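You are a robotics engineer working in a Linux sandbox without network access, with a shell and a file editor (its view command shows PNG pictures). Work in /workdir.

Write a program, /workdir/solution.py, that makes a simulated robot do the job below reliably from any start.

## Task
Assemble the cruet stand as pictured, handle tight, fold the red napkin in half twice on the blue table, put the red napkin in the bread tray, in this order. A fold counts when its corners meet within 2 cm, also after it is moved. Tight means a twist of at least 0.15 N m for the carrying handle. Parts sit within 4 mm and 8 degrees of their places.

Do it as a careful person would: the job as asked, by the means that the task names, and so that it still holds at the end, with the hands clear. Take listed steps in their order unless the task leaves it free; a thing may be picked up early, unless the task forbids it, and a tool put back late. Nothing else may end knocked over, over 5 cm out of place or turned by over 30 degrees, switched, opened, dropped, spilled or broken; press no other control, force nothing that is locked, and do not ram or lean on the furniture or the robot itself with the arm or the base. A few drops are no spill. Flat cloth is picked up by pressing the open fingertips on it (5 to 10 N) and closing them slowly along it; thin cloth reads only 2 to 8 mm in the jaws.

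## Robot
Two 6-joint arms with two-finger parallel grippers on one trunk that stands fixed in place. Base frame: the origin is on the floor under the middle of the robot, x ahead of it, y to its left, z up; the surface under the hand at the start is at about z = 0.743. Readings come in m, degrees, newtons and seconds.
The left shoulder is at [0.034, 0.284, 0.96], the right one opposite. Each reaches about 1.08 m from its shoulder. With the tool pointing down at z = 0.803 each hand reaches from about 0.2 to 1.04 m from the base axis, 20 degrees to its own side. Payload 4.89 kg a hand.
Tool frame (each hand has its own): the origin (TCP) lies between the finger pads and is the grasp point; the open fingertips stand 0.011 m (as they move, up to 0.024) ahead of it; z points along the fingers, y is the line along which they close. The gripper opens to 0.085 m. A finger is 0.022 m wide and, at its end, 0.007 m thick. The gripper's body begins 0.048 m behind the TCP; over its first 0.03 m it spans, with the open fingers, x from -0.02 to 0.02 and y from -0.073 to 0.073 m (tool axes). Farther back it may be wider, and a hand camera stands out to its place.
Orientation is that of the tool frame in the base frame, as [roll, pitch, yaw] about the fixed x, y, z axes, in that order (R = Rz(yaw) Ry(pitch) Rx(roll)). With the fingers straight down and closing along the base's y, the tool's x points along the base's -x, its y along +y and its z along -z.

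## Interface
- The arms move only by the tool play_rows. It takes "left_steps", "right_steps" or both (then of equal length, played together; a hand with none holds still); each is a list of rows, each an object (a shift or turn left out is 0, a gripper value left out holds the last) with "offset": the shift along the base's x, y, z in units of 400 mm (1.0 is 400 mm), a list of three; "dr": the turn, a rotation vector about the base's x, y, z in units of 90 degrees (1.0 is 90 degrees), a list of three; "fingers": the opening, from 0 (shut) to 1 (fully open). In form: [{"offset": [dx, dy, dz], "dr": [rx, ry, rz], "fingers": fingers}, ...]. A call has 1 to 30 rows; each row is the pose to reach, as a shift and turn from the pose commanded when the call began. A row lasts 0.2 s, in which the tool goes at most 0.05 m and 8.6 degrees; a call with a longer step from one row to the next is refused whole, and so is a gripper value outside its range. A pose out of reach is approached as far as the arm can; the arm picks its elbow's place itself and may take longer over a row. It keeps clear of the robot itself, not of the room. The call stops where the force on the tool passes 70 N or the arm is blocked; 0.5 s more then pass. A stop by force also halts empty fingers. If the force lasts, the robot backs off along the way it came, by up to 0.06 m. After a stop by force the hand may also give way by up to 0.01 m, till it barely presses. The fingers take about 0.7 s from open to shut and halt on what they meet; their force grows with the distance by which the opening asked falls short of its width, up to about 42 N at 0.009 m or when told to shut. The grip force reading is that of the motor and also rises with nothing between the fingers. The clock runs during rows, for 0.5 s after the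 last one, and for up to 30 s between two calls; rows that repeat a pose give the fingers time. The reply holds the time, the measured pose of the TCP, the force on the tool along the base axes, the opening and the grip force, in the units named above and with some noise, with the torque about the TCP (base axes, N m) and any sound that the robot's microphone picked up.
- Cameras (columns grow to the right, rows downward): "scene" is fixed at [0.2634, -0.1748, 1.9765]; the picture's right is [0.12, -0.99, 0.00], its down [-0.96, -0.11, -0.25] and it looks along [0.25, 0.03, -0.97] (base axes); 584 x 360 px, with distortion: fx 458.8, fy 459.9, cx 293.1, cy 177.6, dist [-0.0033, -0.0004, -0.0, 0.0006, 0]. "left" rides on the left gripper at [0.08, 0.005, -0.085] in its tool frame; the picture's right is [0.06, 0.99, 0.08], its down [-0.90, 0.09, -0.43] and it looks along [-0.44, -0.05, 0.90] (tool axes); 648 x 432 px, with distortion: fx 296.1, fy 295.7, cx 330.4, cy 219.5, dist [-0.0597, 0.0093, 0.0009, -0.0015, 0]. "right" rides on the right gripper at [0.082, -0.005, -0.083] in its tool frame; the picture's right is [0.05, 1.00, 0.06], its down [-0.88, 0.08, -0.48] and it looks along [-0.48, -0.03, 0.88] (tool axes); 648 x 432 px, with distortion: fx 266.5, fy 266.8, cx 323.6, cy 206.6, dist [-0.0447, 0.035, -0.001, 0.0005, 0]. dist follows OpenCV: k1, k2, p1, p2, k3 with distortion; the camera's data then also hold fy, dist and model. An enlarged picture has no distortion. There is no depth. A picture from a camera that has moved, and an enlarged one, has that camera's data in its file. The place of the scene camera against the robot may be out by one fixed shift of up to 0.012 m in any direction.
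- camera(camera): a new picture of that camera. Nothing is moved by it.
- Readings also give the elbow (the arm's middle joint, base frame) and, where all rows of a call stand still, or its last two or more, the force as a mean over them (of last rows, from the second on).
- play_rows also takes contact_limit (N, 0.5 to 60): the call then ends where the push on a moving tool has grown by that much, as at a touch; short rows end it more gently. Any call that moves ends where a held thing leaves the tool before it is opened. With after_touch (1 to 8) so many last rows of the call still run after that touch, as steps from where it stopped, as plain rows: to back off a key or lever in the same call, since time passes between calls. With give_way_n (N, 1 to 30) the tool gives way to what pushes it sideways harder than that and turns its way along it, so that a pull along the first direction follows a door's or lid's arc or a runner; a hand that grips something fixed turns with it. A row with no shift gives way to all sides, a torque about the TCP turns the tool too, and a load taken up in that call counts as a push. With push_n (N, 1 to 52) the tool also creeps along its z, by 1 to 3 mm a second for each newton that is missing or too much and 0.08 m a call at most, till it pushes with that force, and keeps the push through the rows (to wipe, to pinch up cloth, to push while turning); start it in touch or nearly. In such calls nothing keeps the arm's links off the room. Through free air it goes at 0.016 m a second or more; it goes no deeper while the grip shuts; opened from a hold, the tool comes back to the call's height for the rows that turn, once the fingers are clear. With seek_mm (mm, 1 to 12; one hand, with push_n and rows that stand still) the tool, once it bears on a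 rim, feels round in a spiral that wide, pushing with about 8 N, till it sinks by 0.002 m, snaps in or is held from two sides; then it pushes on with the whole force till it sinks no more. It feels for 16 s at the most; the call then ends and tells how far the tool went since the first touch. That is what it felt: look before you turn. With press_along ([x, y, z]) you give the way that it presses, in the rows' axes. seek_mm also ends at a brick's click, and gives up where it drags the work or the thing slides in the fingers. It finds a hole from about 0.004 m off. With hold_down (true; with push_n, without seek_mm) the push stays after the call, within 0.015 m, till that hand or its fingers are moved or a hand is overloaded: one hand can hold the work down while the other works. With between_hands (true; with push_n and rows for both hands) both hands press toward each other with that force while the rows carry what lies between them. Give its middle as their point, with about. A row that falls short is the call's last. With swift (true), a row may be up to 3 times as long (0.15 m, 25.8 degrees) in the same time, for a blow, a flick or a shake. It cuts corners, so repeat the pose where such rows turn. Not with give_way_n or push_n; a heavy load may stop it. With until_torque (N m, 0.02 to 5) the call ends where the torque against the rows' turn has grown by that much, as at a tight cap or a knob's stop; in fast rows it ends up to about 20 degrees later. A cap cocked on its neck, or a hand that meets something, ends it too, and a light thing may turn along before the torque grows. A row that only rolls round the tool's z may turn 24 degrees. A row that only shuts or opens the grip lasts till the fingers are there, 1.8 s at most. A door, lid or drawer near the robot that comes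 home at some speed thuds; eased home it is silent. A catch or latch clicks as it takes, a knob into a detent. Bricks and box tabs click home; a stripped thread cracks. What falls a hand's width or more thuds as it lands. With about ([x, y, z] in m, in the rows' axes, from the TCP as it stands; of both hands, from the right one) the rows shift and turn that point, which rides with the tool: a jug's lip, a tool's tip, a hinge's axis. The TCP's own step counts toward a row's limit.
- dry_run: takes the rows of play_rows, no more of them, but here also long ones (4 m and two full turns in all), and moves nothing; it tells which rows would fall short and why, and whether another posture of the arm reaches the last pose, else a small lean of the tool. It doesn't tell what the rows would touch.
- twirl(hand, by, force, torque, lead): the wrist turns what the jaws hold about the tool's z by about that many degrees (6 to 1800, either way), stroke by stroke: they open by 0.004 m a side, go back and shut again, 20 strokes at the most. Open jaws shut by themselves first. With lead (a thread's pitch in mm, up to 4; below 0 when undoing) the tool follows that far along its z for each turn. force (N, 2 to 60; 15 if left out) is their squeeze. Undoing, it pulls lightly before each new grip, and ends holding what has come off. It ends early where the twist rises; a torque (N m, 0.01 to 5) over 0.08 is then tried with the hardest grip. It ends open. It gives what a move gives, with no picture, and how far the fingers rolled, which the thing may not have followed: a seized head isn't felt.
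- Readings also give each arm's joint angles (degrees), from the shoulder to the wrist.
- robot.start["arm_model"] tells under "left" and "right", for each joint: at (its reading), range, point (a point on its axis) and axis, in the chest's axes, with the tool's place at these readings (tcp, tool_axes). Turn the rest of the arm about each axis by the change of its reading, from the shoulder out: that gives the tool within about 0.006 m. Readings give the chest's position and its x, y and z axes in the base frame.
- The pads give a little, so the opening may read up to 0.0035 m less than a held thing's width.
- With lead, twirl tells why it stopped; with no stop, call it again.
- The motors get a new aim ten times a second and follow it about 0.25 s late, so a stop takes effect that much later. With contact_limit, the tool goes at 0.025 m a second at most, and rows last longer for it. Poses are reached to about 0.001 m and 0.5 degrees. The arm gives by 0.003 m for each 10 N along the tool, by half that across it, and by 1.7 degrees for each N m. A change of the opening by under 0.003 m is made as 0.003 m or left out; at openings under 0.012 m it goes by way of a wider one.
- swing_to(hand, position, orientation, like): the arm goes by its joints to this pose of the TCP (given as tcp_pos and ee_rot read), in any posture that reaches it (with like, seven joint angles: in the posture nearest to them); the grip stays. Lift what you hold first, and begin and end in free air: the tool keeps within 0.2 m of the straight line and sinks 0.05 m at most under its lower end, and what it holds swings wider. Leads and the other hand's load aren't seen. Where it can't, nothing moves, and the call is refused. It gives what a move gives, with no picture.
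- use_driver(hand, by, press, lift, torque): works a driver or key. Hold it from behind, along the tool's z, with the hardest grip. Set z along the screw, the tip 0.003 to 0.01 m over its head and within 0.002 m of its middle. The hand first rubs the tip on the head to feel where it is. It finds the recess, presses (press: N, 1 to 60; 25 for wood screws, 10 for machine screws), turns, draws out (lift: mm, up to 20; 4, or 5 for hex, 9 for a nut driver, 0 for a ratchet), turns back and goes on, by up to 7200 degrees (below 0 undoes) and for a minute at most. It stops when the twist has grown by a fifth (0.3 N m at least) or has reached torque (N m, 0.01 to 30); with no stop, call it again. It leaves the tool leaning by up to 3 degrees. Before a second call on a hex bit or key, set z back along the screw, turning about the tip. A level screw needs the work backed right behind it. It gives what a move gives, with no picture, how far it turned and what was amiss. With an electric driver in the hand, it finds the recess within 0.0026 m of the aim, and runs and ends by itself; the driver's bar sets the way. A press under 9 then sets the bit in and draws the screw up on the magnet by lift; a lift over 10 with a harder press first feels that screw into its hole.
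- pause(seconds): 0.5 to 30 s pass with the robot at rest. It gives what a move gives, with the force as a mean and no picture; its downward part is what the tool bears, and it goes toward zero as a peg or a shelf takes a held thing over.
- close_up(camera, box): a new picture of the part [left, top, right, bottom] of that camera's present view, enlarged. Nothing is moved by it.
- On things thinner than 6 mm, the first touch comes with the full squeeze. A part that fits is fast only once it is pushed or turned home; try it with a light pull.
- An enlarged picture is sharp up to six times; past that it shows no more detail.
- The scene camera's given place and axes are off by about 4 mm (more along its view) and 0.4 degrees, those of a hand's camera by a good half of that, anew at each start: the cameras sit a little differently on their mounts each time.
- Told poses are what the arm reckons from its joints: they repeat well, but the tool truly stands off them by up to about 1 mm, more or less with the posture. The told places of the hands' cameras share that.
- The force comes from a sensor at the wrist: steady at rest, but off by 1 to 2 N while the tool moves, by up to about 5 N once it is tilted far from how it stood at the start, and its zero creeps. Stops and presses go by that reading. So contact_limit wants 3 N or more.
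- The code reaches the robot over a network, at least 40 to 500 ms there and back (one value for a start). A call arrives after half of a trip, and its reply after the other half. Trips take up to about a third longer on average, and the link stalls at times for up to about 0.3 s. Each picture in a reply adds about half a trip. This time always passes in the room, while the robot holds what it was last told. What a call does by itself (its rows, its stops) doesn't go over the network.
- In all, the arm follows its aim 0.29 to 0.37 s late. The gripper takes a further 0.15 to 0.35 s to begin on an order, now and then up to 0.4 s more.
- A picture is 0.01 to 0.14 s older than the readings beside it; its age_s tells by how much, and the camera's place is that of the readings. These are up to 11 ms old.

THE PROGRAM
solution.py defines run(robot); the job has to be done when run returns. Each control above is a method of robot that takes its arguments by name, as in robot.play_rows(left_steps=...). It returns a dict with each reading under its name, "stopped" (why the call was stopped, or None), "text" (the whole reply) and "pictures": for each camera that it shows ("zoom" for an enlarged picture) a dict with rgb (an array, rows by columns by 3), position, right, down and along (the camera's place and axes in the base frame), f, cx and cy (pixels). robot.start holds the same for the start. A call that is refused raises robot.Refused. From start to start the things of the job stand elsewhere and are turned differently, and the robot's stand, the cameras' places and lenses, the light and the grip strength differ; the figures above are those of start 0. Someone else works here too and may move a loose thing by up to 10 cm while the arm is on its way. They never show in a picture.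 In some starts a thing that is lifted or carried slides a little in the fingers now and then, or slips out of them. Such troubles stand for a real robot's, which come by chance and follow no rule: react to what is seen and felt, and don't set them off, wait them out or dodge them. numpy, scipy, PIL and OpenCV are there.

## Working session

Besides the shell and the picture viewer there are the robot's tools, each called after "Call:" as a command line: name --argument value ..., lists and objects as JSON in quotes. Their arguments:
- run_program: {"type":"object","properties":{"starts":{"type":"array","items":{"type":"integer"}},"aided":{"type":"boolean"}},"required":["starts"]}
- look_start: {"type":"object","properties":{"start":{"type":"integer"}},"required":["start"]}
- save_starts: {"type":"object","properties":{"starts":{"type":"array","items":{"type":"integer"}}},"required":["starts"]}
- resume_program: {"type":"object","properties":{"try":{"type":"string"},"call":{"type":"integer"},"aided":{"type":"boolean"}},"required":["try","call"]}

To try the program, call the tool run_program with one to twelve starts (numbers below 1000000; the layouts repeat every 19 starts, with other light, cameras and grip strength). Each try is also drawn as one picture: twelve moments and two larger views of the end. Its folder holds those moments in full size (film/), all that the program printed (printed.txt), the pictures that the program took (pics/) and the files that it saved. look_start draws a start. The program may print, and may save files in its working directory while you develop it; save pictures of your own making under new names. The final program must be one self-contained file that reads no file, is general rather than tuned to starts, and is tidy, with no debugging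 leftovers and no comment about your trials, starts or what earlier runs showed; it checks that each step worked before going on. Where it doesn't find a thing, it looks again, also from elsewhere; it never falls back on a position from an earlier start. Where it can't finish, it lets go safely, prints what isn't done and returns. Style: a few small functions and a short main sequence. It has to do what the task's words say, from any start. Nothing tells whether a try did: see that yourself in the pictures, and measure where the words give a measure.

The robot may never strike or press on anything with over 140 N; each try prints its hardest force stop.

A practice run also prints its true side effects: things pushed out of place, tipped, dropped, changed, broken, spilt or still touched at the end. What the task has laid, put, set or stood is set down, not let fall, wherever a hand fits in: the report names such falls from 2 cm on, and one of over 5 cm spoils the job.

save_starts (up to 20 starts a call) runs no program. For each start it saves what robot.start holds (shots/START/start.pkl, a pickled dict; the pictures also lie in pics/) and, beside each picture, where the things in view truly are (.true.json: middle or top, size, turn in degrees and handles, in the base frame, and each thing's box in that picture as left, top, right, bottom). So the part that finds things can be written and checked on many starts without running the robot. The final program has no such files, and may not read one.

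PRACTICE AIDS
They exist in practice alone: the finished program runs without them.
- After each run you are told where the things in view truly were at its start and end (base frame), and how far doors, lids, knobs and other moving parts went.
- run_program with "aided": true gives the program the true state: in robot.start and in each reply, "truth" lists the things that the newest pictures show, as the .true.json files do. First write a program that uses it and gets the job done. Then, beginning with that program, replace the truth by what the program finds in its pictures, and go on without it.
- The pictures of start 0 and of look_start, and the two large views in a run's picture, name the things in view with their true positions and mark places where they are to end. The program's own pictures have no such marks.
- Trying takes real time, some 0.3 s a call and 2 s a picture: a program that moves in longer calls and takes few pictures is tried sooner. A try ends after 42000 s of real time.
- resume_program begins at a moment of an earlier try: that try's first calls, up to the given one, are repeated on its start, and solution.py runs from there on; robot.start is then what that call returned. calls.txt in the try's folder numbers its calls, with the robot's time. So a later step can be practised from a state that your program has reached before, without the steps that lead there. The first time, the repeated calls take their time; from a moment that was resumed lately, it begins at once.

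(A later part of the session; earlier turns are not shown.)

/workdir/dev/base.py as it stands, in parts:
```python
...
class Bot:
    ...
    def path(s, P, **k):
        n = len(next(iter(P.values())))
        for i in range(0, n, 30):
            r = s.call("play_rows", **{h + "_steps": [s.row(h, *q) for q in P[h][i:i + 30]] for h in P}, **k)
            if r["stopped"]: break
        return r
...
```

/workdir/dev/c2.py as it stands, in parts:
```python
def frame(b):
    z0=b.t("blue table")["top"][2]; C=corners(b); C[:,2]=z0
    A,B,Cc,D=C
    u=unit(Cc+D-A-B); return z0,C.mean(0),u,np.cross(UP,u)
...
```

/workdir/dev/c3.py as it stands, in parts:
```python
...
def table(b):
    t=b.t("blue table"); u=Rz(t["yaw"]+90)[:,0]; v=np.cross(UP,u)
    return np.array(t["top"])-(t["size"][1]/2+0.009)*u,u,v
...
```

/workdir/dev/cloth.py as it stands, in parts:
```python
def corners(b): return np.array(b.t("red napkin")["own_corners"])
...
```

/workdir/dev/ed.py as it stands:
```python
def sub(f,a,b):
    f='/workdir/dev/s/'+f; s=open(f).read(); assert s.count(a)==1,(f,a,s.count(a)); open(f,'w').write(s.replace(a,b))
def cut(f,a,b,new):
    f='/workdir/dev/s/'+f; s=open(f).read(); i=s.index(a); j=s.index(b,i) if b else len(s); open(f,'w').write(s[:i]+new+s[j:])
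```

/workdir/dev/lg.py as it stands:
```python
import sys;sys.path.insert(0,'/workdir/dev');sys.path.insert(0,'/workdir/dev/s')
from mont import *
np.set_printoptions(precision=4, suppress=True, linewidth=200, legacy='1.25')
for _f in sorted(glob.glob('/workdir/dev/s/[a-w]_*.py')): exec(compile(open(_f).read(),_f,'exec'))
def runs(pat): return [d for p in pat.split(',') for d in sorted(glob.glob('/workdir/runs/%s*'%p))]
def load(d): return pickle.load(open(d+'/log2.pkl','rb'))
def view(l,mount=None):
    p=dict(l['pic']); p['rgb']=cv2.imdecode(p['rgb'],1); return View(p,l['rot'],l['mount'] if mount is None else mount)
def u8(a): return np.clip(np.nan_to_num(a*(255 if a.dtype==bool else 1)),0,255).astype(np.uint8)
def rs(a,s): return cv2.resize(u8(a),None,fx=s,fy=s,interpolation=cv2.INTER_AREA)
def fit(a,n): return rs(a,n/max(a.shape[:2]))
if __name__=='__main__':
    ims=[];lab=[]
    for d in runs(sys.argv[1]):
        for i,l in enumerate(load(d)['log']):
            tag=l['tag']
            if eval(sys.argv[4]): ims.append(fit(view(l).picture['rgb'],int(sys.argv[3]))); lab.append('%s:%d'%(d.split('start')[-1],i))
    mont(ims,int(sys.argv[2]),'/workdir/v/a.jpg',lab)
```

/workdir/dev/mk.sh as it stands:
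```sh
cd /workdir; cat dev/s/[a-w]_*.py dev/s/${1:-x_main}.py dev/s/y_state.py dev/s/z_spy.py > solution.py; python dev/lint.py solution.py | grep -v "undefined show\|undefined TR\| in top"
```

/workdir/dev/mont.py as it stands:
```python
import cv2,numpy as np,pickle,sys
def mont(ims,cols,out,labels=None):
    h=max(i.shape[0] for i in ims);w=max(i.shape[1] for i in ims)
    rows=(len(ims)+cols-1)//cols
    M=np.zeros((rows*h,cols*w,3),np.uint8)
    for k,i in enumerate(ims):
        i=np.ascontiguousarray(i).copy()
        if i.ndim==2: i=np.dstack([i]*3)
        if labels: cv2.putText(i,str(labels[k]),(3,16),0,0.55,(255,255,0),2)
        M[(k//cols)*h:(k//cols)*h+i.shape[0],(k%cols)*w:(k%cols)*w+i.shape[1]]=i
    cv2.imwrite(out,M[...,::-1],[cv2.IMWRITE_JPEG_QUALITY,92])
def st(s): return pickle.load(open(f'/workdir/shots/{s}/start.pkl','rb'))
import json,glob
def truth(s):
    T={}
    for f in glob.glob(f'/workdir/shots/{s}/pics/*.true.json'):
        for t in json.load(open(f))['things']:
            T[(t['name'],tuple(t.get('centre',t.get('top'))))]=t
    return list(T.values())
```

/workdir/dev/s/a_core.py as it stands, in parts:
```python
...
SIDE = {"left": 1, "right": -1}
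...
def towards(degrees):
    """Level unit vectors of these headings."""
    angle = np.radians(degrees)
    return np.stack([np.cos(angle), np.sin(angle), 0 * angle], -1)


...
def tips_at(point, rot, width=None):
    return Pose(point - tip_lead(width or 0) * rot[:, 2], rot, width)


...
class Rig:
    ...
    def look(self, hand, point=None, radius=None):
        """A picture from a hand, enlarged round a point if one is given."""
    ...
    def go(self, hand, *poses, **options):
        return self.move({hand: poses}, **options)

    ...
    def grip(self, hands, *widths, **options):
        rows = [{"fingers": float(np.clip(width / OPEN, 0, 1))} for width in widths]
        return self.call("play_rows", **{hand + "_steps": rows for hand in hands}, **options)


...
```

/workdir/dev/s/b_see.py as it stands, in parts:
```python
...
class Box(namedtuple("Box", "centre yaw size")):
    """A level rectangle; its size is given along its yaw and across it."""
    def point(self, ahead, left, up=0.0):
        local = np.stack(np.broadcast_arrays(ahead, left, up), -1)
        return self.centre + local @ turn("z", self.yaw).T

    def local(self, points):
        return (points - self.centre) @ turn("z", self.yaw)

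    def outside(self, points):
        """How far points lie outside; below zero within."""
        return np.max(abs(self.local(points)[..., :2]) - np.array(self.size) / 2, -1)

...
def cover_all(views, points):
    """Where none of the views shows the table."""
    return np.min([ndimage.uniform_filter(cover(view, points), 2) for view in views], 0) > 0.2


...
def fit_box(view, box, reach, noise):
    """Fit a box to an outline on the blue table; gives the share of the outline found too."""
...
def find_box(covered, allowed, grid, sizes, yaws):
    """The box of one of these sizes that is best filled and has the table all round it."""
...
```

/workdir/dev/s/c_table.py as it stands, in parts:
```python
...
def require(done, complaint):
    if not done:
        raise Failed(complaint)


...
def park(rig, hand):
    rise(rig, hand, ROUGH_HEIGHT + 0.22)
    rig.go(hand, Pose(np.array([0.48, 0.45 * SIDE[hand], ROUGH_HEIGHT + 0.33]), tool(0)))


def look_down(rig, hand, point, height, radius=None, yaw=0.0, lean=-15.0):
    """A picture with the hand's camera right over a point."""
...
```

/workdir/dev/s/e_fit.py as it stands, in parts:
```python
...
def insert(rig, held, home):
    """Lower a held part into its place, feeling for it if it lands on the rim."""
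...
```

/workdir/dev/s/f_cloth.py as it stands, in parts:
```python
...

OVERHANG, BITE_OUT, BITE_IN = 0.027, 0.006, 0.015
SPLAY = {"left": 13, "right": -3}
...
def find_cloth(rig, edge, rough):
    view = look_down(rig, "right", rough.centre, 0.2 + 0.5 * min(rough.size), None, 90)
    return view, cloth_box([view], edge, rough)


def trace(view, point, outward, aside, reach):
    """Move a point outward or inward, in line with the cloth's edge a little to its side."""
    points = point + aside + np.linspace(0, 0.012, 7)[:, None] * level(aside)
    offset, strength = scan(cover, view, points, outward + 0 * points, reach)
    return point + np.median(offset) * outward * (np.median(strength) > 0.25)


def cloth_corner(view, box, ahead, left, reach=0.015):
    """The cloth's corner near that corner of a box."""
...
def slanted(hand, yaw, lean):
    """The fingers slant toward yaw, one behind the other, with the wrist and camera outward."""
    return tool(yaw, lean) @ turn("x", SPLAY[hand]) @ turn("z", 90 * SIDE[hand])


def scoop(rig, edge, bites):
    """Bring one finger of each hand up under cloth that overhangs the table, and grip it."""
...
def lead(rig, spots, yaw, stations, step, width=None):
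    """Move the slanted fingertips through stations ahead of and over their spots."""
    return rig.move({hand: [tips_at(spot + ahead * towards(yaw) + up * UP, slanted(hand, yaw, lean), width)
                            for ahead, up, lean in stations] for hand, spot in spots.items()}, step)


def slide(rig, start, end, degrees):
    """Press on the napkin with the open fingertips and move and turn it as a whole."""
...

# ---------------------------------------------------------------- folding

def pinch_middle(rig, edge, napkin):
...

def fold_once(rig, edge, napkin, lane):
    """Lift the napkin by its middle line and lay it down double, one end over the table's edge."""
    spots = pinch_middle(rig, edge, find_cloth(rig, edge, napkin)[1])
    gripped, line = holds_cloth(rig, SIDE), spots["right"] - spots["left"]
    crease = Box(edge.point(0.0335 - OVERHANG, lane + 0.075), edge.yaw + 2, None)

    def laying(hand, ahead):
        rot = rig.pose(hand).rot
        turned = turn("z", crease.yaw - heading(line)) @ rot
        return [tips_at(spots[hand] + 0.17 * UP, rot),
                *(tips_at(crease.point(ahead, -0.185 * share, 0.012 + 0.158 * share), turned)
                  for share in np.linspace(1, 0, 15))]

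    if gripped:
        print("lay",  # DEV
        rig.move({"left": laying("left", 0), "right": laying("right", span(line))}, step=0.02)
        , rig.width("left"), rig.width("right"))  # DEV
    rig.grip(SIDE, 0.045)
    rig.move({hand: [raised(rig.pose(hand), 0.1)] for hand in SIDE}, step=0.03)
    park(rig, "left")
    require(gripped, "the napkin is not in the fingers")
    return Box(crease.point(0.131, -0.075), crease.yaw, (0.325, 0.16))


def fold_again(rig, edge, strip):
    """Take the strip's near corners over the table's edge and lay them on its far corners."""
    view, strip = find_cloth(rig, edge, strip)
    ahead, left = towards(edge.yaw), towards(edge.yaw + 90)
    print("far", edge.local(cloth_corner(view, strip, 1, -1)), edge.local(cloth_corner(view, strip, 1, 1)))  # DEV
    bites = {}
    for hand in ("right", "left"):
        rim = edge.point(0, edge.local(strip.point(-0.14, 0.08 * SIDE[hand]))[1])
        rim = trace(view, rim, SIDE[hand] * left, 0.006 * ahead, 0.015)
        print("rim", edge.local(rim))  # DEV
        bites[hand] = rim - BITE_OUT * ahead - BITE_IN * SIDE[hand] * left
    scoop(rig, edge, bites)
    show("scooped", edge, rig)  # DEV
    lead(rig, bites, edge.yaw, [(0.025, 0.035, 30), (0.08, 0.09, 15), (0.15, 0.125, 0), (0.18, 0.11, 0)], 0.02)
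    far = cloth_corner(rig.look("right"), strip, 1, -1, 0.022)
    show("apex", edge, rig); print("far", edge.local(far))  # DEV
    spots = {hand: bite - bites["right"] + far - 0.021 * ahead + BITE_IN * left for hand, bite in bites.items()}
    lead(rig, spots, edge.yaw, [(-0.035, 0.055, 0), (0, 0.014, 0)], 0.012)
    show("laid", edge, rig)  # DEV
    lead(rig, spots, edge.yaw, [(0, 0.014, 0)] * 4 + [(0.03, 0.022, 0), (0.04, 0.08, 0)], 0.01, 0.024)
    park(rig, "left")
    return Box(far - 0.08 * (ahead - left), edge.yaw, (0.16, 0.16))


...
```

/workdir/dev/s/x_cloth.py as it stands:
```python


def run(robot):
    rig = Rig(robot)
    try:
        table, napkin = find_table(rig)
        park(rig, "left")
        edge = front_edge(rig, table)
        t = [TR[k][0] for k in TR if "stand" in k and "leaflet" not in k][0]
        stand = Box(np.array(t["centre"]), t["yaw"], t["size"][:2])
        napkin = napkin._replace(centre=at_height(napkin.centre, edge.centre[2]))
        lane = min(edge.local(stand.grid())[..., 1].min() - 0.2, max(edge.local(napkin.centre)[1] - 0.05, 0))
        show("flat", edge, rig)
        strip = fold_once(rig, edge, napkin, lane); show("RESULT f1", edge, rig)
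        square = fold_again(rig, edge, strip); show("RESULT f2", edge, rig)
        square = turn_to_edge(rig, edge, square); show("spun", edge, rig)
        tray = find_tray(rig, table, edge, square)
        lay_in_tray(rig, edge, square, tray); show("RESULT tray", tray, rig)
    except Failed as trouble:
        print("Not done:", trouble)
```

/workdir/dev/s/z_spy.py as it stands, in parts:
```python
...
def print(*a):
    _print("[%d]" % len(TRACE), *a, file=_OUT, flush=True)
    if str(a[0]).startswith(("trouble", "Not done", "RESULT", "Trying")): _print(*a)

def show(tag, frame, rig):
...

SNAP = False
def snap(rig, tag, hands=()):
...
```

View /workdir/v/a.jpg

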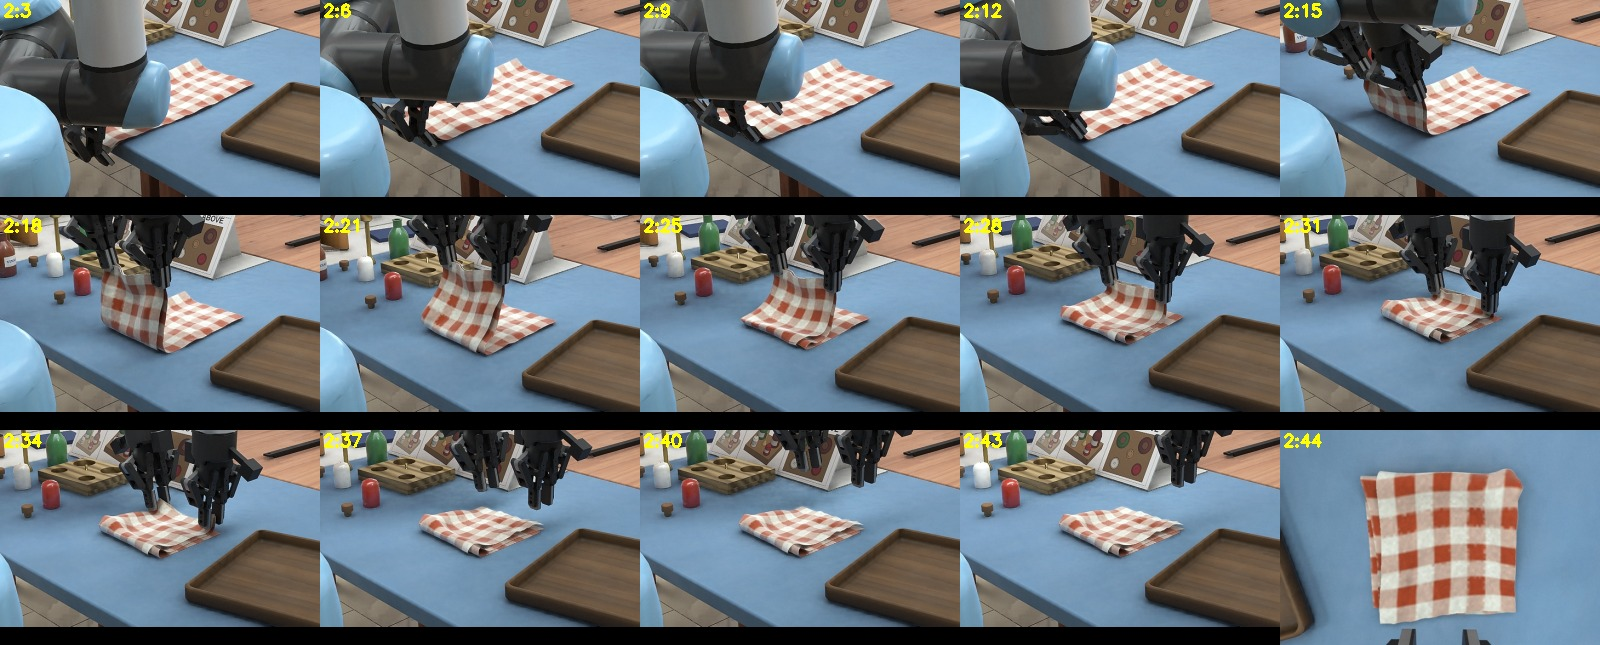

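```bash
cd /workdir; cat > /tmp/e.py <<'E'
import sys; sys.path.insert(0,'/workdir/dev')
from ed import *
cut('f_cloth.py','def fold_again(',None,'''def fold_again(rig, edge, strip, _):
    """Take the strip's near corners over the table's edge and lay them on its far corners."""
    strip, far, bites = present(rig, edge, strip)
    scoop(rig, edge, bites)
    show("scooped", edge, rig)  # DEV
    lead(rig, bites, edge.yaw, [(0.025, 0.035, 30), (0.08, 0.09, 15), (0.145, 0.12, 0)], 0.02)
    shift = Box(far, edge.yaw, None).point(-FLAP, BITE_IN + 0.002) - bites["right"]
    spots = {hand: bite + shift for hand, bite in bites.items()}
    lead(rig, spots, edge.yaw, [(-0.1, 0.105, 0), (-0.035, 0.055, 0), (0, 0.014, 0)], 0.012)
    show("laid", edge, rig)  # DEV
    lead(rig, spots, edge.yaw, [(0, 0.014, 0)] * 4 + [(0.03, 0.022, 0), (0.04, 0.08, 0)], 0.01, 0.024)
    park(rig, "left")
    return Box(Box(far, strip.yaw, None).point(-0.08, 0.08), strip.yaw, (0.16, 0.16))


# ---------------------------------------------------------------- the bread tray

def turn_to_edge(rig, edge, square, _):
    """Turn the folded napkin so that its four corners stand out over the table's edge."""
    view, square = find_cloth(rig, edge, square)
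    print("square", [edge.local(cloth_corner(view, square, a, b)) for a in (1, -1) for b in (-1, 1)])  # DEV
    rig.look("right", square.centre, 0.11); show("RESULT f2", edge, rig)  # DEV
    corner = square.local(cloth_corner(view, square, 1, -1))
    goal = edge.point(-corner[1] - OVERHANG, edge.local(square.centre)[1])
    slide(rig, square.centre, goal, edge.yaw - 90 - square.yaw)
    return Box(goal, edge.yaw, square.size)


def find_tray(rig, table, edge, square, attempt):
    """The tray's rim, to the right of the napkin."""
    middle = Box(edge.point(0.26, edge.local(square.centre)[1] - 0.34, 0.02), edge.yaw, (0.6, 0.7))
    views = [look_down(rig, "right", middle.point(-0.06 - 0.03 * attempt, left), 0.36, None, 90)
             for left in (0.05, -0.08)]
    grid = middle.grid()
    tray = find_box(cover_all(views, grid) & (table.outside(grid) < -0.01), square.outside(grid) > 0.1,
                    grid, [[side] * 2 for side in (0.215, 0.23, 0.245)], edge.yaw + np.arange(-44, 45, 4))
    tray, share = fit_box(look_down(rig, "right", tray.centre, 0.34, None, tray.yaw), tray, 0.015, 0.001)
    print("tray", edge.local(tray.centre), tray.yaw - edge.yaw, tray.size, share)  # DEV
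    require(share > 0.5, "the bread tray is not found")
    return tray


def lay_in_tray(rig, edge, square, tray, _):
    """Carry the folded napkin by its four corners and draw it down flat into the tray."""
    bite = Box(present(rig, edge, square)[2]["right"], edge.yaw, None)
    scoop(rig, edge, {"right": bite.centre})
    show("t scooped", edge, rig)  # DEV

    def diagonal(frame, *stations):
        return [tips_at(frame.point(along + 0.012, along, up), slanted("right", frame.yaw, 32))
                for along, up in stations]

    goal = Box(tray.point(-0.065, -0.068, -0.016), tray.yaw, None)
    rig.go("right", *diagonal(bite, (0.005, 0.03), (0.05, 0.12), (0.085, 0.26)),
           *diagonal(goal, (0.14, 0.26)), step=0.02)
    rig.look("right"); show("hung", edge, rig)  # DEV
    rig.go("right", *diagonal(goal, (0.14, 0.225), (0.07, 0.13), (0.014, 0.04), (0, 0.016)), step=0.012)
    show("down", tray, rig)  # DEV
    lead(rig, {"right": goal.centre}, goal.yaw, [(0.012, 0.016, 32)] * 4 + [(-0.012, 0.034, 32), (-0.02, 0.09, 32)], 0.01, 0.018)
    look_down(rig, "right", tray.centre, 0.3, 0.16, tray.yaw)  # DEV
''')
sub('f_cloth.py','''# ---------------------------------------------------------------- folding
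''','''def present(rig, edge, cloth):
    """See that the folded napkin overhangs enough; gives it, its far right corner and where to grip."""
    for _ in range(3):
        view, cloth = find_cloth(rig, edge, cloth)
        far, middle = cloth_corner(view, cloth, 1, -1), edge.local(cloth.centre)
        lack = edge.local(far)[0] - cloth.size[0] - 0.008 + OVERHANG
        print("lack", lack, edge.local(far)); show("present", edge, rig)  # DEV
        if -0.012 < lack < 0.008 and abs(cloth.yaw - edge.yaw) < 7:
            break
        slide(rig, cloth.centre, edge.point(middle[0] - lack, middle[1]), edge.yaw - cloth.yaw)
    bites = {}
    for hand, side in SIDE.items():
        rim = edge.point(0, edge.local(cloth.point(-middle[0], 0.08 * side))[1])
        rim = trace(view, rim, side * towards(edge.yaw + 90), 0.006 * towards(edge.yaw), 0.015)
        print("rim", edge.local(rim))  # DEV
        bites[hand] = Box(rim, edge.yaw, None).point(-BITE_OUT, -BITE_IN * side)
    return cloth, far, bites


# ---------------------------------------------------------------- folding
''')
sub('f_cloth.py','OVERHANG, BITE_OUT, BITE_IN = 0.027, 0.006, 0.015','OVERHANG, BITE_OUT, BITE_IN, FLAP = 0.027, 0.006, 0.015, 0.038')
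sub('f_cloth.py','def fold_once(rig, edge, napkin, lane):','def fold_once(rig, edge, napkin, lane, _):')
cut('x_cloth.py','        strip = fold_once','    except Failed','''        strip = fold_once(rig, edge, napkin, lane, 0); show("RESULT f1", edge, rig)
        square = fold_again(rig, edge, strip, 0)
        square = turn_to_edge(rig, edge, square, 0); show("spun", edge, rig)
        tray = find_tray(rig, table, edge, square, 0)
        lay_in_tray(rig, edge, square, tray, 0); show("RESULT tray", tray, rig)
''')
E
python /tmp/e.py; sed -i 's/^SNAP = False/SNAP = True/' dev/s/z_spy.py; sh dev/mk.sh x_cloth
```

```text
unused: ['Kit', 'assemble', 'resumed'] lines 1219
```

Call:
run_program --starts '[2,0]' --aided true

```text
start 2: the program ran to its end; ended at 202 s after 101 calls; force stops 0; side effects: none; picture: runs/039_start2/film.png
truly, at the start (base frame, m): cruet stand middle [0.687, 0.37, 0.769], turned -83.0 degrees; oil cruet middle [0.705, 0.52, 0.798], turned 128.0 degrees; vinegar cruet middle [0.489, 0.51, 0.798], turned 34.0 degrees; salt pot middle [0.565, 0.426, 0.776], turned -132.0 degrees; paprika pot middle [0.548, 0.283, 0.776], turned 109.0 degrees; cork stopper middle [0.488, 0.265, 0.761], turned 48.0 degrees; cork stopper middle [0.562, 0.523, 0.761], turned 104.0 degrees; carrying handle middle [0.631, 0.531, 0.814], turned -127.0 degrees; red napkin middle [0.599, 0.043, 0.75], its own corners [[0.414, 0.189, 0.75], [0.454, -0.131, 0.75], [0.775, -0.097, 0.75], [0.735, 0.223, 0.75]], 100% lying open; blue table top [0.686, 0.08, 0.749], turned -87.0 degrees; bread tray inside top [0.628, -0.26, 0.754], turned -73.0 degrees; bread tray middle [0.628, -0.26, 0.762], turned -73.0 degrees
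truly, at the end (base frame, m): cruet stand middle [0.687, 0.37, 0.769], turned -83.0 degrees; oil cruet middle [0.705, 0.52, 0.798], turned 128.0 degrees; vinegar cruet middle [0.489, 0.51, 0.798], turned 34.0 degrees; salt pot middle [0.565, 0.426, 0.776], turned -132.0 degrees; paprika pot middle [0.548, 0.283, 0.776], turned 109.0 degrees; cork stopper middle [0.488, 0.265, 0.761], turned 48.0 degrees; cork stopper middle [0.562, 0.523, 0.761], turned 104.0 degrees; carrying handle middle [0.631, 0.531, 0.814], turned -127.0 degrees; red napkin middle [0.629, -0.266, 0.763], its own corners [[0.57, -0.35, 0.756], [0.576, -0.356, 0.756], [0.569, -0.356, 0.755], [0.586, -0.352, 0.755]], 23% lying open; blue table top [0.686, 0.08, 0.749], turned -87.0 degrees; bread tray inside top [0.628, -0.26, 0.754], turned -73.0 degrees; bread tray middle [0.628, -0.26, 0.762], turned -73.0 degrees; red tape gun middle [0.525, 0.778, 0.778], turned -19.0 degrees
RESULT f1 [[-24,-63,-7],[-20,-67,-2],[303,-60,2],[296,-52,1]] max 327
RESULT f2 [[299,-54,4],[302,-55,3],[302,-60,2],[296,-52,1]] max 10
RESULT tray [[-81,-69,-13],[-77,-76,-13],[-84,-74,-14],[-67,-75,-14]] max 17

start 0: the program ran to its end; ended at 252 s after 117 calls; force stops 0; side effects: none; picture: runs/039_start0/film.png
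truly, at the start (base frame, m): cruet stand middle [0.725, 0.13, 0.761], turned -89.0 degrees; oil cruet middle [0.518, 0.238, 0.79], turned -88.0 degrees; vinegar cruet middle [0.522, 0.064, 0.79], turned -60.0 degrees; salt pot middle [0.473, 0.335, 0.769], turned -161.0 degrees; paprika pot middle [0.745, 0.257, 0.769], turned -8.0 degrees; cork stopper middle [0.603, 0.098, 0.754], turned -31.0 degrees; cork stopper middle [0.55, 0.143, 0.754], turned 101.0 degrees; carrying handle middle [0.686, 0.255, 0.805], turned -67.0 degrees; red napkin middle [0.599, -0.171, 0.743], its own corners [[0.443, 0.006, 0.744], [0.425, -0.316, 0.744], [0.747, -0.342, 0.744], [0.765, -0.019, 0.744]], 100% lying open; blue table top [0.711, -0.152, 0.743], turned -93.0 degrees; bread tray inside top [0.647, -0.499, 0.748], turned -109.0 degrees; red tape gun middle [0.634, 0.468, 0.772], turned 8.0 degrees; bread tray middle [0.647, -0.499, 0.756], turned -109.0 degrees
truly, at the end (base frame, m): cruet stand middle [0.725, 0.13, 0.761], turned -89.0 degrees; oil cruet middle [0.518, 0.238, 0.79], turned -88.0 degrees; vinegar cruet middle [0.522, 0.064, 0.79], turned -60.0 degrees; salt pot middle [0.473, 0.335, 0.769], turned -161.0 degrees; paprika pot middle [0.745, 0.257, 0.769], turned -8.0 degrees; cork stopper middle [0.603, 0.098, 0.754], turned -31.0 degrees; cork stopper middle [0.55, 0.143, 0.754], turned 101.0 degrees; carrying handle middle [0.686, 0.255, 0.805], turned -67.0 degrees; red napkin middle [0.63, -0.496, 0.758], its own corners [[0.537, -0.533, 0.759], [0.543, -0.545, 0.763], [0.539, -0.547, 0.759], [0.549, -0.54, 0.749]], 25% lying open; blue table top [0.711, -0.152, 0.743], turned -93.0 degrees; bread tray inside top [0.647, -0.499, 0.748], turned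 -109.0 degrees; bread tray middle [0.647, -0.499, 0.756], turned -109.0 degrees; red tape gun middle [0.634, 0.468, 0.772], turned 8.0 degrees; tumbler middle [0.794, 0.557, 0.789], turned -8.0 degrees; brown carton back bottom flap middle [0.563, 0.752, 0.754], turned to 0.0 degrees (shut 90.0, open 0.0)
truly, parts that move: brown carton right bottom flap turns from 90 (shut) to 0 (open) degrees: -0 at the start, -0 to -0 on the way, -0 at the end; brown carton back bottom flap turns from 90 (shut) to 0 (open) degrees: 0 at the start, 0 to 0 on the way, 0 at the end
RESULT f1 [[-28,-197,-6],[-21,-201,-4],[301,-195,1],[295,-190,0]] max 330
RESULT f2 [[300,-193,2],[300,-192,2],[300,-197,0],[294,-192,0]] max 8
RESULT tray [[-92,-69,-5],[-83,-78,-1],[-86,-81,-5],[-79,-71,-15]] max 17
```

```bash
cd /workdir; for s in 2 0; do tail -n +7 runs/039_start$s/out.txt | cut -c1-200; done; python dev/lg.py 039 6 270 "('snap' in tag and l['cam']=='scene' and 'RES' not in tag) or tag in('turn_to_edge','lay_in_tray/look_down','lay_in_tray')"
```

```text
[44] lay True 0.002 0.002
[48] RESULT f1 [[-24,-63,-7],[-20,-67,-2],[303,-60,2],[296,-52,1]] max 327
[53] filled 0.9873500903564975 [0.1472 0.0149 0.    ] 2.0
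[53] lack 0.0012872587773324166 [ 0.3073 -0.0627  0.    ]
[53] present [[-24,-63,-7],[-20,-67,-2],[303,-60,2],[296,-52,1]] max 327 tip [143,57,155]
[54] rim [0.     0.0932 0.    ]
[54] rim [ 0.     -0.0687  0.    ]
[58] scoop [(0.002, [0.7, 0.5, -1.0]), (0.002, [-2.0, 0.6, -0.6])]
[58] scooped [[-5,-60,29],[-4,-62,30],[303,-60,2],[296,-52,1]] max 309 tip [6,-54,13]
[61] laid [[270,-52,33],[270,-54,33],[302,-60,2],[296,-52,1]] max 45 tip [270,-46,13]
[68] filled 0.9981252929229808 [0.2243 0.0225 0.    ] -2.0
[68] square [array([ 0.3023, -0.0627,  0.    ]), array([0.3079, 0.1034, 0.    ]), array([ 0.1401, -0.0617,  0.    ]), array([0.1472, 0.1079, 0.    ])]
[69] RESULT f2 [[299,-54,4],[302,-55,3],[302,-60,2],[296,-52,1]] max 10
[73] slid [1.6, -0.4, 4.4] [0.0001 0.0008 0.0132] None
[74] spun [[-17,-56,2],[-14,-62,2],[-19,-63,0],[-11,-57,0]] max 10 tip [55,23,47]
[82] tray [ 0.2321 -0.2734  0.02  ] 13.7358946301114 [0.2448 0.2448] 1.0
[84] filled 0.9801524012050328 [0.0634 0.0205 0.    ] 2.0
[84] lack 0.004487964489149631 [ 0.1455 -0.0608  0.    ]
[84] present [[-17,-56,2],[-14,-62,2],[-19,-63,0],[-11,-57,0]] max 10 tip [58,75,156]
[85] rim [-0.      0.1012  0.    ]
[85] rim [-0.     -0.0637  0.    ]
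[89] scoop [(0.0027, [-2.6, 0.3, -0.4])]
[89] t scooped [[-10,-43,39],[-6,-52,33],[-8,-52,34],[1,-51,20]] max 23 tip [6,-48,13]
[93] hung [[283,-182,290],[288,-190,285],[287,-190,286],[295,-187,271]] max 23 tip [300,-183,264]
[95] down [[-69,-63,27],[-66,-71,22],[-68,-72,22],[-58,-71,8]] max 23 tip [-54,-67,1]
[100] RESULT tray [[-81,-69,-13],[-77,-76,-13],[-84,-74,-14],[-67,-75,-14]] max 17
[44] lay True 0.0019 0.0024
[48] RESULT f1 [[-28,-197,-6],[-21,-201,-4],[301,-195,1],[295,-190,0]] max 330
[53] filled 0.9821751273205191 [ 0.1472 -0.1197  0.    ] 2.0
[53] lack -0.00017851443562901317 [ 0.3058 -0.1973  0.    ]
[53] present [[-28,-197,-6],[-21,-201,-4],[301,-195,1],[295,-190,0]] max 330 tip [132,-79,155]
[54] rim [-0.     -0.0374  0.    ]
[54] rim [ 0.     -0.2023  0.    ]
[58] scoop [(0.0019, [1.1, -1.1, -0.4]), (0.0019, [-0.4, -0.7, 1.6])]
[58] scooped [[-5,-195,32],[-4,-196,31],[301,-194,1],[295,-190,0]] max 308 tip [6,-187,13]
[61] laid [[268,-188,37],[269,-190,35],[300,-197,1],[294,-192,0]] max 49 tip [268,-181,14]
[68] filled 1.0 [ 0.2248 -0.1121  0.    ] -2.0000000000000004
[68] square [array([ 0.302 , -0.1975,  0.    ]), array([ 0.3131, -0.031 ,  0.    ]), array([ 0.1382, -0.1968,  0.    ]), array([ 0.1466, -0.024 ,  0.    ])]
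[69] RESULT f2 [[300,-193,2],[300,-192,2],[300,-197,0],[294,-192,0]] max 8
[73] slid [1.6, -0.1, 6.0] [ 0.0001 -0.0008  0.012 ] None
[74] spun [[24,-215,2],[31,-217,2],[25,-224,0],[28,-217,0]] max 9 tip [56,-113,46]
[82] tray [ 0.2636 -0.4838  0.02  ] -15.724742619811819 [0.2458 0.2458] 1.0
[84] filled 0.9943172592953402 [ 0.0797 -0.1181  0.    ] 18.0
[84] lack 0.04233470829506071 [ 0.1833 -0.1756  0.    ]
[84] present [[24,-215,2],[31,-217,2],[25,-224,0],[28,-217,0]] max 9 tip [47,-61,155]
[88] slid [0.3, 0.3, 3.8] [0.0006 0.     0.0122] None
[92] filled 0.9859837342100709 [ 0.0645 -0.1167  0.    ] 20.0
[92] lack 0.02763226904077327 [ 0.1686 -0.1736  0.    ]
[92] present [[3,-211,1],[17,-216,2],[11,-222,1],[13,-215,0]] max 15 tip [72,-67,155]
[96] slid [1.2, 0.0, 2.9] [ 0.0003 -0.0001  0.0123] None
[100] filled 0.9837348157298744 [ 0.0437 -0.1179  0.    ] 6.000000000000002
[100] lack -0.008302032074196542 [ 0.1327 -0.1985  0.    ]
[100] present [[-33,-194,-14],[-23,-203,-7],[-28,-208,-13],[-24,-201,-12]] max 15 tip [57,-66,155]
[101] rim [-0.     -0.0384  0.    ]
[101] rim [-0.    -0.205  0.   ]
[105] scoop [(0.0055, [-0.7, -0.7, -0.5])]
[105] t scooped [[-3,-193,25],[-11,-195,39],[-7,-197,31],[6,-195,15]] max 29 tip [6,-190,13]
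[109] hung [[358,-440,276],[351,-441,289],[352,-448,282],[364,-444,266]] max 27 tip [367,-438,263]
[111] down [[-62,-72,14],[-68,-75,27],[-65,-81,20],[-55,-74,3]] max 27 tip [-53,-68,2]
[116] RESULT tray [[-92,-69,-5],[-83,-78,-1],[-86,-81,-5],[-79,-71,-15]] max 17
```

View /workdir/v/a.jpg

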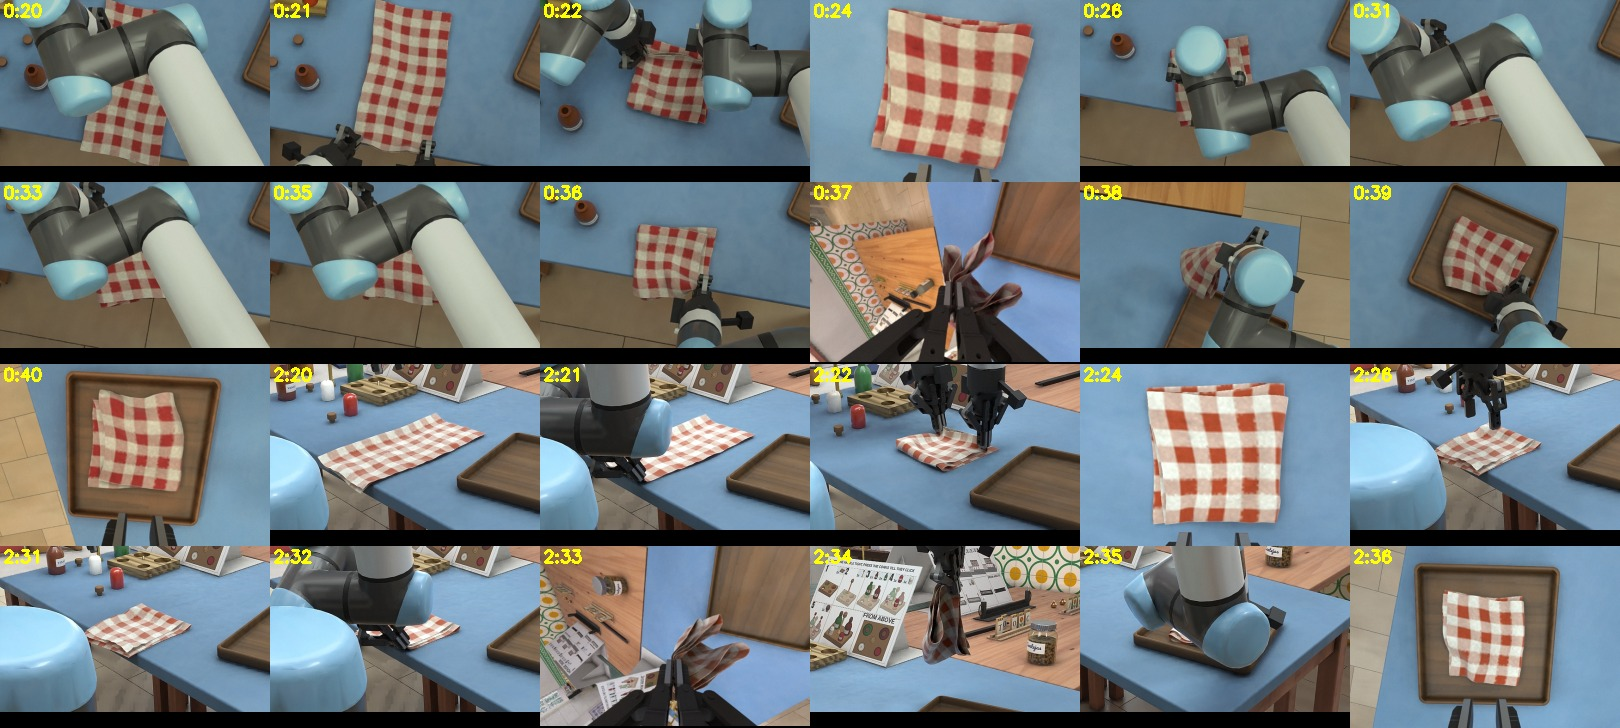

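```bash
cd /workdir; ls runs | head -60 | tr '\n' ' '; for r in 003 004 005 006 007 008 009; do for d in runs/${r}_*; do echo "== $d"; head -c 900 $d/printed.txt; done; done 2>/dev/null | cut -c1-200 | head -120
```

```text
002_start5 003_start14 004_start5 005_start5 006_start5 007_start2 008_start2 008_start5 009_start2 009_start5 010_start5 011_start2 011_start5 011_start7 011_start9 012_start5 013_start5 015_start24 015_start43 015_start5 015_start62 016_start2 016_start5 016_start7 016_start9 017_start1 017_start12 017_start2 017_start3 017_start4 017_start5 017_start6 017_start9 018_start2 019_start12 019_start2 019_start4 019_start5 019_start6 019_start9 020_start2 021_start7 022_start12 022_start2 022_start5 022_start9 023_start5 024_start12 024_start2 024_start5 024_start9 025_start20 025_start22 025_start27 025_start30 025_start32 025_start35 025_start36 025_start37 026_start38 == runs/003_start14
[{'name': 'cruet stand', 'centre': [0.693, 0.246, 0.749], 'size': [0.156, 0.129, 0.037], 'yaw': -97.0, 'tilt': 0, 'foot_top_z': [0.731, 0.768]}, {'name': 'oil cruet', 'centre': [0.452, 0.228, 0.777], 
dict_keys(['stopped', 'text', 't', 'left_tcp_pos', 'left_ee_rot', 'left_contact_force', 'left_moment', 'left_gripper_width', 'left_finger_force', 'left_joint angles', 'left_elbow', 'right_tcp_pos', 'r
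look left t 4.9 [0.7437 0.223  0.9492] F [0.0, 0.8, -0.7] M [-0.11, -0.01, 0.0] w 0.085 0.0 None ["left joints allow a turn about the tool's z of: [110.0, -230.0]"]
look left t 9.8 [0.7432 0.1868 0.9487] F [0.2, 0.6, 1.3] M [-0.08, 0.0, -0.01] w 0.085 0.1 None ["left joints allow a turn about the tool's z of: [250.0, -100.0]"]
look left t 12.8 [0.7303 0.2048 0.9489] F [1.0, 0.6, -0.5] M [-0.1, 0.11, 0.02] w 0.085 0.1 None ["left joints allow a turn about== runs/005_start5
twirl left t 94.3 [0.7516 0.205  0.8864] F [0.0, 0.2, 0.5] M [-0.06, 0.0, -0.02] w 0.0359 0.1 None ['fingers rolled: 1060.0', 'strokes: 7']
{'stopped': None, 't': 94.3, "left joints allow a turn about the tool's z of": [180.0, -160.0], 'stopped in row 9 (left hand)': "the force on the tool changed by as much as was asked; the commanded po
{'name': 'carrying handle', 'centre': [0.751, 0.205, 0.832], 'size': [0.025, 0.025, 0.118], 'yaw': -30.0, 'tilt': 0, 'foot_top_z': [0.773, 0.892]} {'name': 'cruet stand', 'centre': [0.751, 0.205, 0.76
twirl left t 155.1 [0.7512 0.2054 0.8861] F [-0.2, 0.5, -0.1] M [-0.09, -0.03, -0.03] w 0.0359 0.1 None ['fingers rolled: 421.0', 'strokes: 7']
{'stopped': None, 't': == runs/006_start5
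stroke t 43.2 z 0.8856 yaw 80.3 F [-2.6, 0.2, 16.5] Mz 0.01  []
stroke t 61.5 z 0.886 yaw 80.3 F [-0.7, 1.7, 13.6] Mz 0.0  []
stroke t 81.3 z 0.8855 yaw 80.1 F [-1.5, -1.6, 13.1] Mz 0.03  []
stroke t 99.1 z 0.8855 yaw 80.1 F [-5.4, -2.9, 14.0] Mz 0.02  []
stroke t 116.7 z 0.8855 yaw 102.7 F [0.4, 0.1, -0.2] Mz -0.11 stopped in row 29 (left hand): the torque grew by the amount asked; th []
2.0 -94.0
fine t 119.2 z 0.8853 yaw 99.8 F [-6.1, 2.0, 24.9] Mz 0.18  []
fine t 121.4 z 0.8852 yaw 95.6 F [-6.1, 1.9, 24.6] Mz 0.17  []
-4.0 -94.0
fine t 123.9 z 0.8848 yaw 92.0 F [-5.5, 1.8, 24.1] Mz 0.31  []
fine t 126.1 z 0.8838 yaw 88.0 F [-6.1, 1.9, 24.7] Mz 0.28  []
-5.0 -94.0
fine t 128.6 z 0.8828 yaw 84.0 F [-5.7, 1.3, 24.5] Mz 0.25  []
fine t 130.8 z 0.8818 yaw 79.8 F [-7.4, -0.5, 23.8] Mz 0.19  []
-5.0 -94.0
fine t 133.3 z 0.8811 yaw 75.9 F [-9.0, 0.9, 25.4] Mz 0.3  []
fine t 135.5 z 0.8806 ya== runs/007_start2
touch left t 7.8 [0.7186 0.186  0.7734] F [-0.2, 0.3, 1.5] M [-0.04, -0.01, 0.02] w 0.04 0.0 stopped in row 8 (left hand): the force on the tool changed by as much as was asked; the commanded pose now
pinch left t 18.2 [0.7193 0.186  0.775 ] F [0.0, -0.5, 6.3] M [-0.12, -0.04, 0.02] w 0.002 35.5 None []
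touch right t 20.6 [ 0.7432 -0.0797  0.773 ] F [0.2, -0.1, 1.3] M [0.0, 0.04, -0.01] w 0.0405 0.2 stopped in row 8 (right hand): the force on the tool changed by as much as was asked; the commanded po
pinch right t 29.2 [ 0.7433 -0.0798  0.7744] F [-0.1, 0.7, 5.6] M [0.02, 0.0, 0.0] w 0.0025 4.8 None []
lift left t 31.0 [0.719  0.1861 0.8086] F [-0.1, 1.1, -0.3] M [-0.18, -0.02, 0.0] w 0.002 35.8 None []
lift right t 31.0 [ 0.7433 -0.0808  0.8057] F [0.2, -0.1, -0.5] M [0.== runs/008_start2
pinched t 10.2 [[427, 188, 750], [467, -126, 750], [757, -95, 750], [712, 225, 750]] w 0.002 0.002 36.4 35.4 
lifted t 12.8 [[464, 194, 902], [504, -122, 901], [704, -104, 750], [663, 217, 750]] w 0.002 0.002 36.0 35.7 
laid t 16.5 [[640, 211, 761], [679, -104, 760], [704, -104, 750], [663, 217, 750]] w 0.002 0.002 35.6 36.2 
left t 21.5 [[657, 211, 768], [707, -98, 765], [704, -104, 750], [662, 217, 750]] w 0.04 0.04 0.0 0.2 
== runs/008_start5
pinched t 10.3 [[454, 53, 751], [491, -260, 754], [778, -232, 750], [735, 88, 750]] w 0.0016 0.0016 25.8 38.7 
lifted t 13.0 [[492, 59, 902], [529, -257, 906], [724, -243, 750], [687, 78, 750]] w 0.0016 0.0016 25.6 38.3 
laid t 16.8 [[664, 72, 759], [699, -242, 763], [724, -243, 750], [687, 78, 750]] w 0.0016 0.0016 26.3 38.6 
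left t 21.3 [[666, 66, 752], [685, -245, 757], [724, -244, 750], [688, 78, 750]] w 0.0398 0.0406 0.0 0.1 
== runs/009_start2
pinched t 10.0 [[434, 193, 750], [475, -129, 750], [757, -99, 750], [712, 222, 750]] w 0.002 0.002 35.2 35.7 
lifted t 12.6 [[602, 215, 779], [655, -104, 776], [656, -109, 776], [623, 206, 782]] w 0.002 0.002 35.6 36.6 
laid t 16.4 [[532, 212, 750], [596, -105, 750], [600, -114, 751], [544, 205, 750]] w 0.002 0.002 35.8 35.6 
left t 20.2 [[532, 213, 750], [595, -105, 750], [600, -113, 750], [544, 205, 750]] w 0.04 0.04 0.0 0.1 
AD 14 BC 9 AB 324 CD 323 AC 333 BD 314
pinched t 29.0 [[528, 206, 751], [590, -99, 750], [596, -99, 751], [549, 185, 750]] w 0.04 0.0015 0.0 32.7 
lifted t 32.2 [[405, 167, 750], [474, 22, 750], [491, 106, 750], [444, 133, 759]] w 0.04 0.0015 0.1 32.2 
laid t 36.0 [[452, 114, 751], [478, -7, 750], [501, 66, 750], [473, 71, 752]] w 0.04 0.0015 0.0 32.8 
left t 39.8 [[452, 117, 751], [478, -7, 750], [502, 69, 750], [471, 77, 752]] w 0.04 0.0853 0.0 0.0 
AD 44 BC 80 == runs/009_start5
pinched t 13.3 [[468, 59, 750], [507, -262, 750], [788, -233, 750], [745, 88, 750]] w 0.0023 0.002 6.8 38.9 
lifted t 16.0 [[647, 82, 779], [684, -239, 775], [688, -243, 776], [659, 79, 782]] w 0.0023 0.002 6.5 38.6 
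laid t 19.9 [[578, 76, 750], [627, -244, 750], [632, -249, 751], [585, 71, 750]] w 0.0027 0.002 8.1 38.7 
left t 23.7 [[579, 77, 750], [626, -243, 750], [631, -248, 751], [586, 72, 750]] w 0.0402 0.0402 0.1 0.0 
AD 9 BC 7 AB 323 CD 323 AC 329 BD 318
pinched t 32.5 [[578, 73, 750], [623, -235, 750], [626, -228, 750], [586, 57, 750]] w 0.0402 0.0016 0.1 38.4 
lifted t 35.5 [[507, 71, 750], [507, -139, 750], [585, 13, 786], [536, 13, 775]] w 0.0402 0.0016 0.1 38.8 
laid t 39.5 [[505, 24, 750], [518, -166, 750], [606, -88, 751], [566, -66, 753]] w 0.0402 0.0016 0.0 38.7 
left t 43.6 [[505, 25, 750], [517, -166, 750], [607, -88, 751], [564, -64, 753]] w 0.0402 0.085 0.0 0.0 
AD 1
```

```bash
cd /workdir; for r in 010 012 013; do for d in runs/${r}_*; do echo "== $d"; head -c 1500 $d/printed.txt; echo; done; done 2>/dev/null | cut -c1-170 | head -50
```

```text
== runs/010_start5
0.05 20 0.004 [(0.0347, [19.0, 19.0], 21.2), (0.0335, [19.0, 18.0], 1.8), (0.0164, [35.0, 36.0], 19.5), (0.0031, [54.0, 46.0], 20.9)] 42.0
after [57. 44.]
0.05 4 0.004 [(0.0367, [5.0, 5.0], 4.8), (0.0238, [9.0, 10.0], 4.6), (0.016, [9.0, 11.0], 5.0), (0.0047, [11.0, 16.0], 4.6)] 64.8
after [-7. -4.]
0.07 9 0.01 [(0.0484, [-3.0, -5.0], 13.2), (0.0296, [21.0, 14.0], 11.3), (0.0199, [31.0, 24.0], 10.3), (0.0027, [50.0, 37.0], 8.9)] 85.9
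after [46. 33.]

== runs/012_start5
pinch 42.3 AD 6 BC 6 AB 322 CD 321 AC 327 BD 316 w 0.025 0.0402 2.8 0.0 
0.027000000000000024
pinch 45.7 AD 11 BC 6 AB 322 CD 320 AC 326 BD 317 w 0.0129 0.0402 2.2 0.1 
0.02739999999999998
pinch 49.0 AD 12 BC 6 AB 322 CD 319 AC 325 BD 316 w 0.002 0.0402 38.9 0.0 
0.027200000000000002
lift 51.4 AD 24 BC 7 AB 323 CD 319 AC 324 BD 317 w 0.002 0.0402 38.9 0.1 
lift 54.9 AD 71 BC 25 AB 321 CD 302 AC 305 BD 314 w 0.002 0.0402 39.0 0.1 

== runs/013_start5
pinch 48.8 AD 11 BC 6 AB 318 CD 315 AC 321 BD 311 w 0.002 0.0402 18.4 0.2 
0.026900000000000035
lift 51.8 AD 49 BC 12 AB 320 CD 309 AC 316 BD 312 w 0.002 0.0402 17.9 0.0 
pinch 63.8 AD 54 BC 12 AB 318 CD 307 AC 313 BD 311 w 0.002 0.002 18.0 39.4 
0.026100000000000012
lift 66.5 AD 54 BC 21 AB 313 CD 308 AC 316 BD 308 w 0.002 0.002 17.7 38.6 
```

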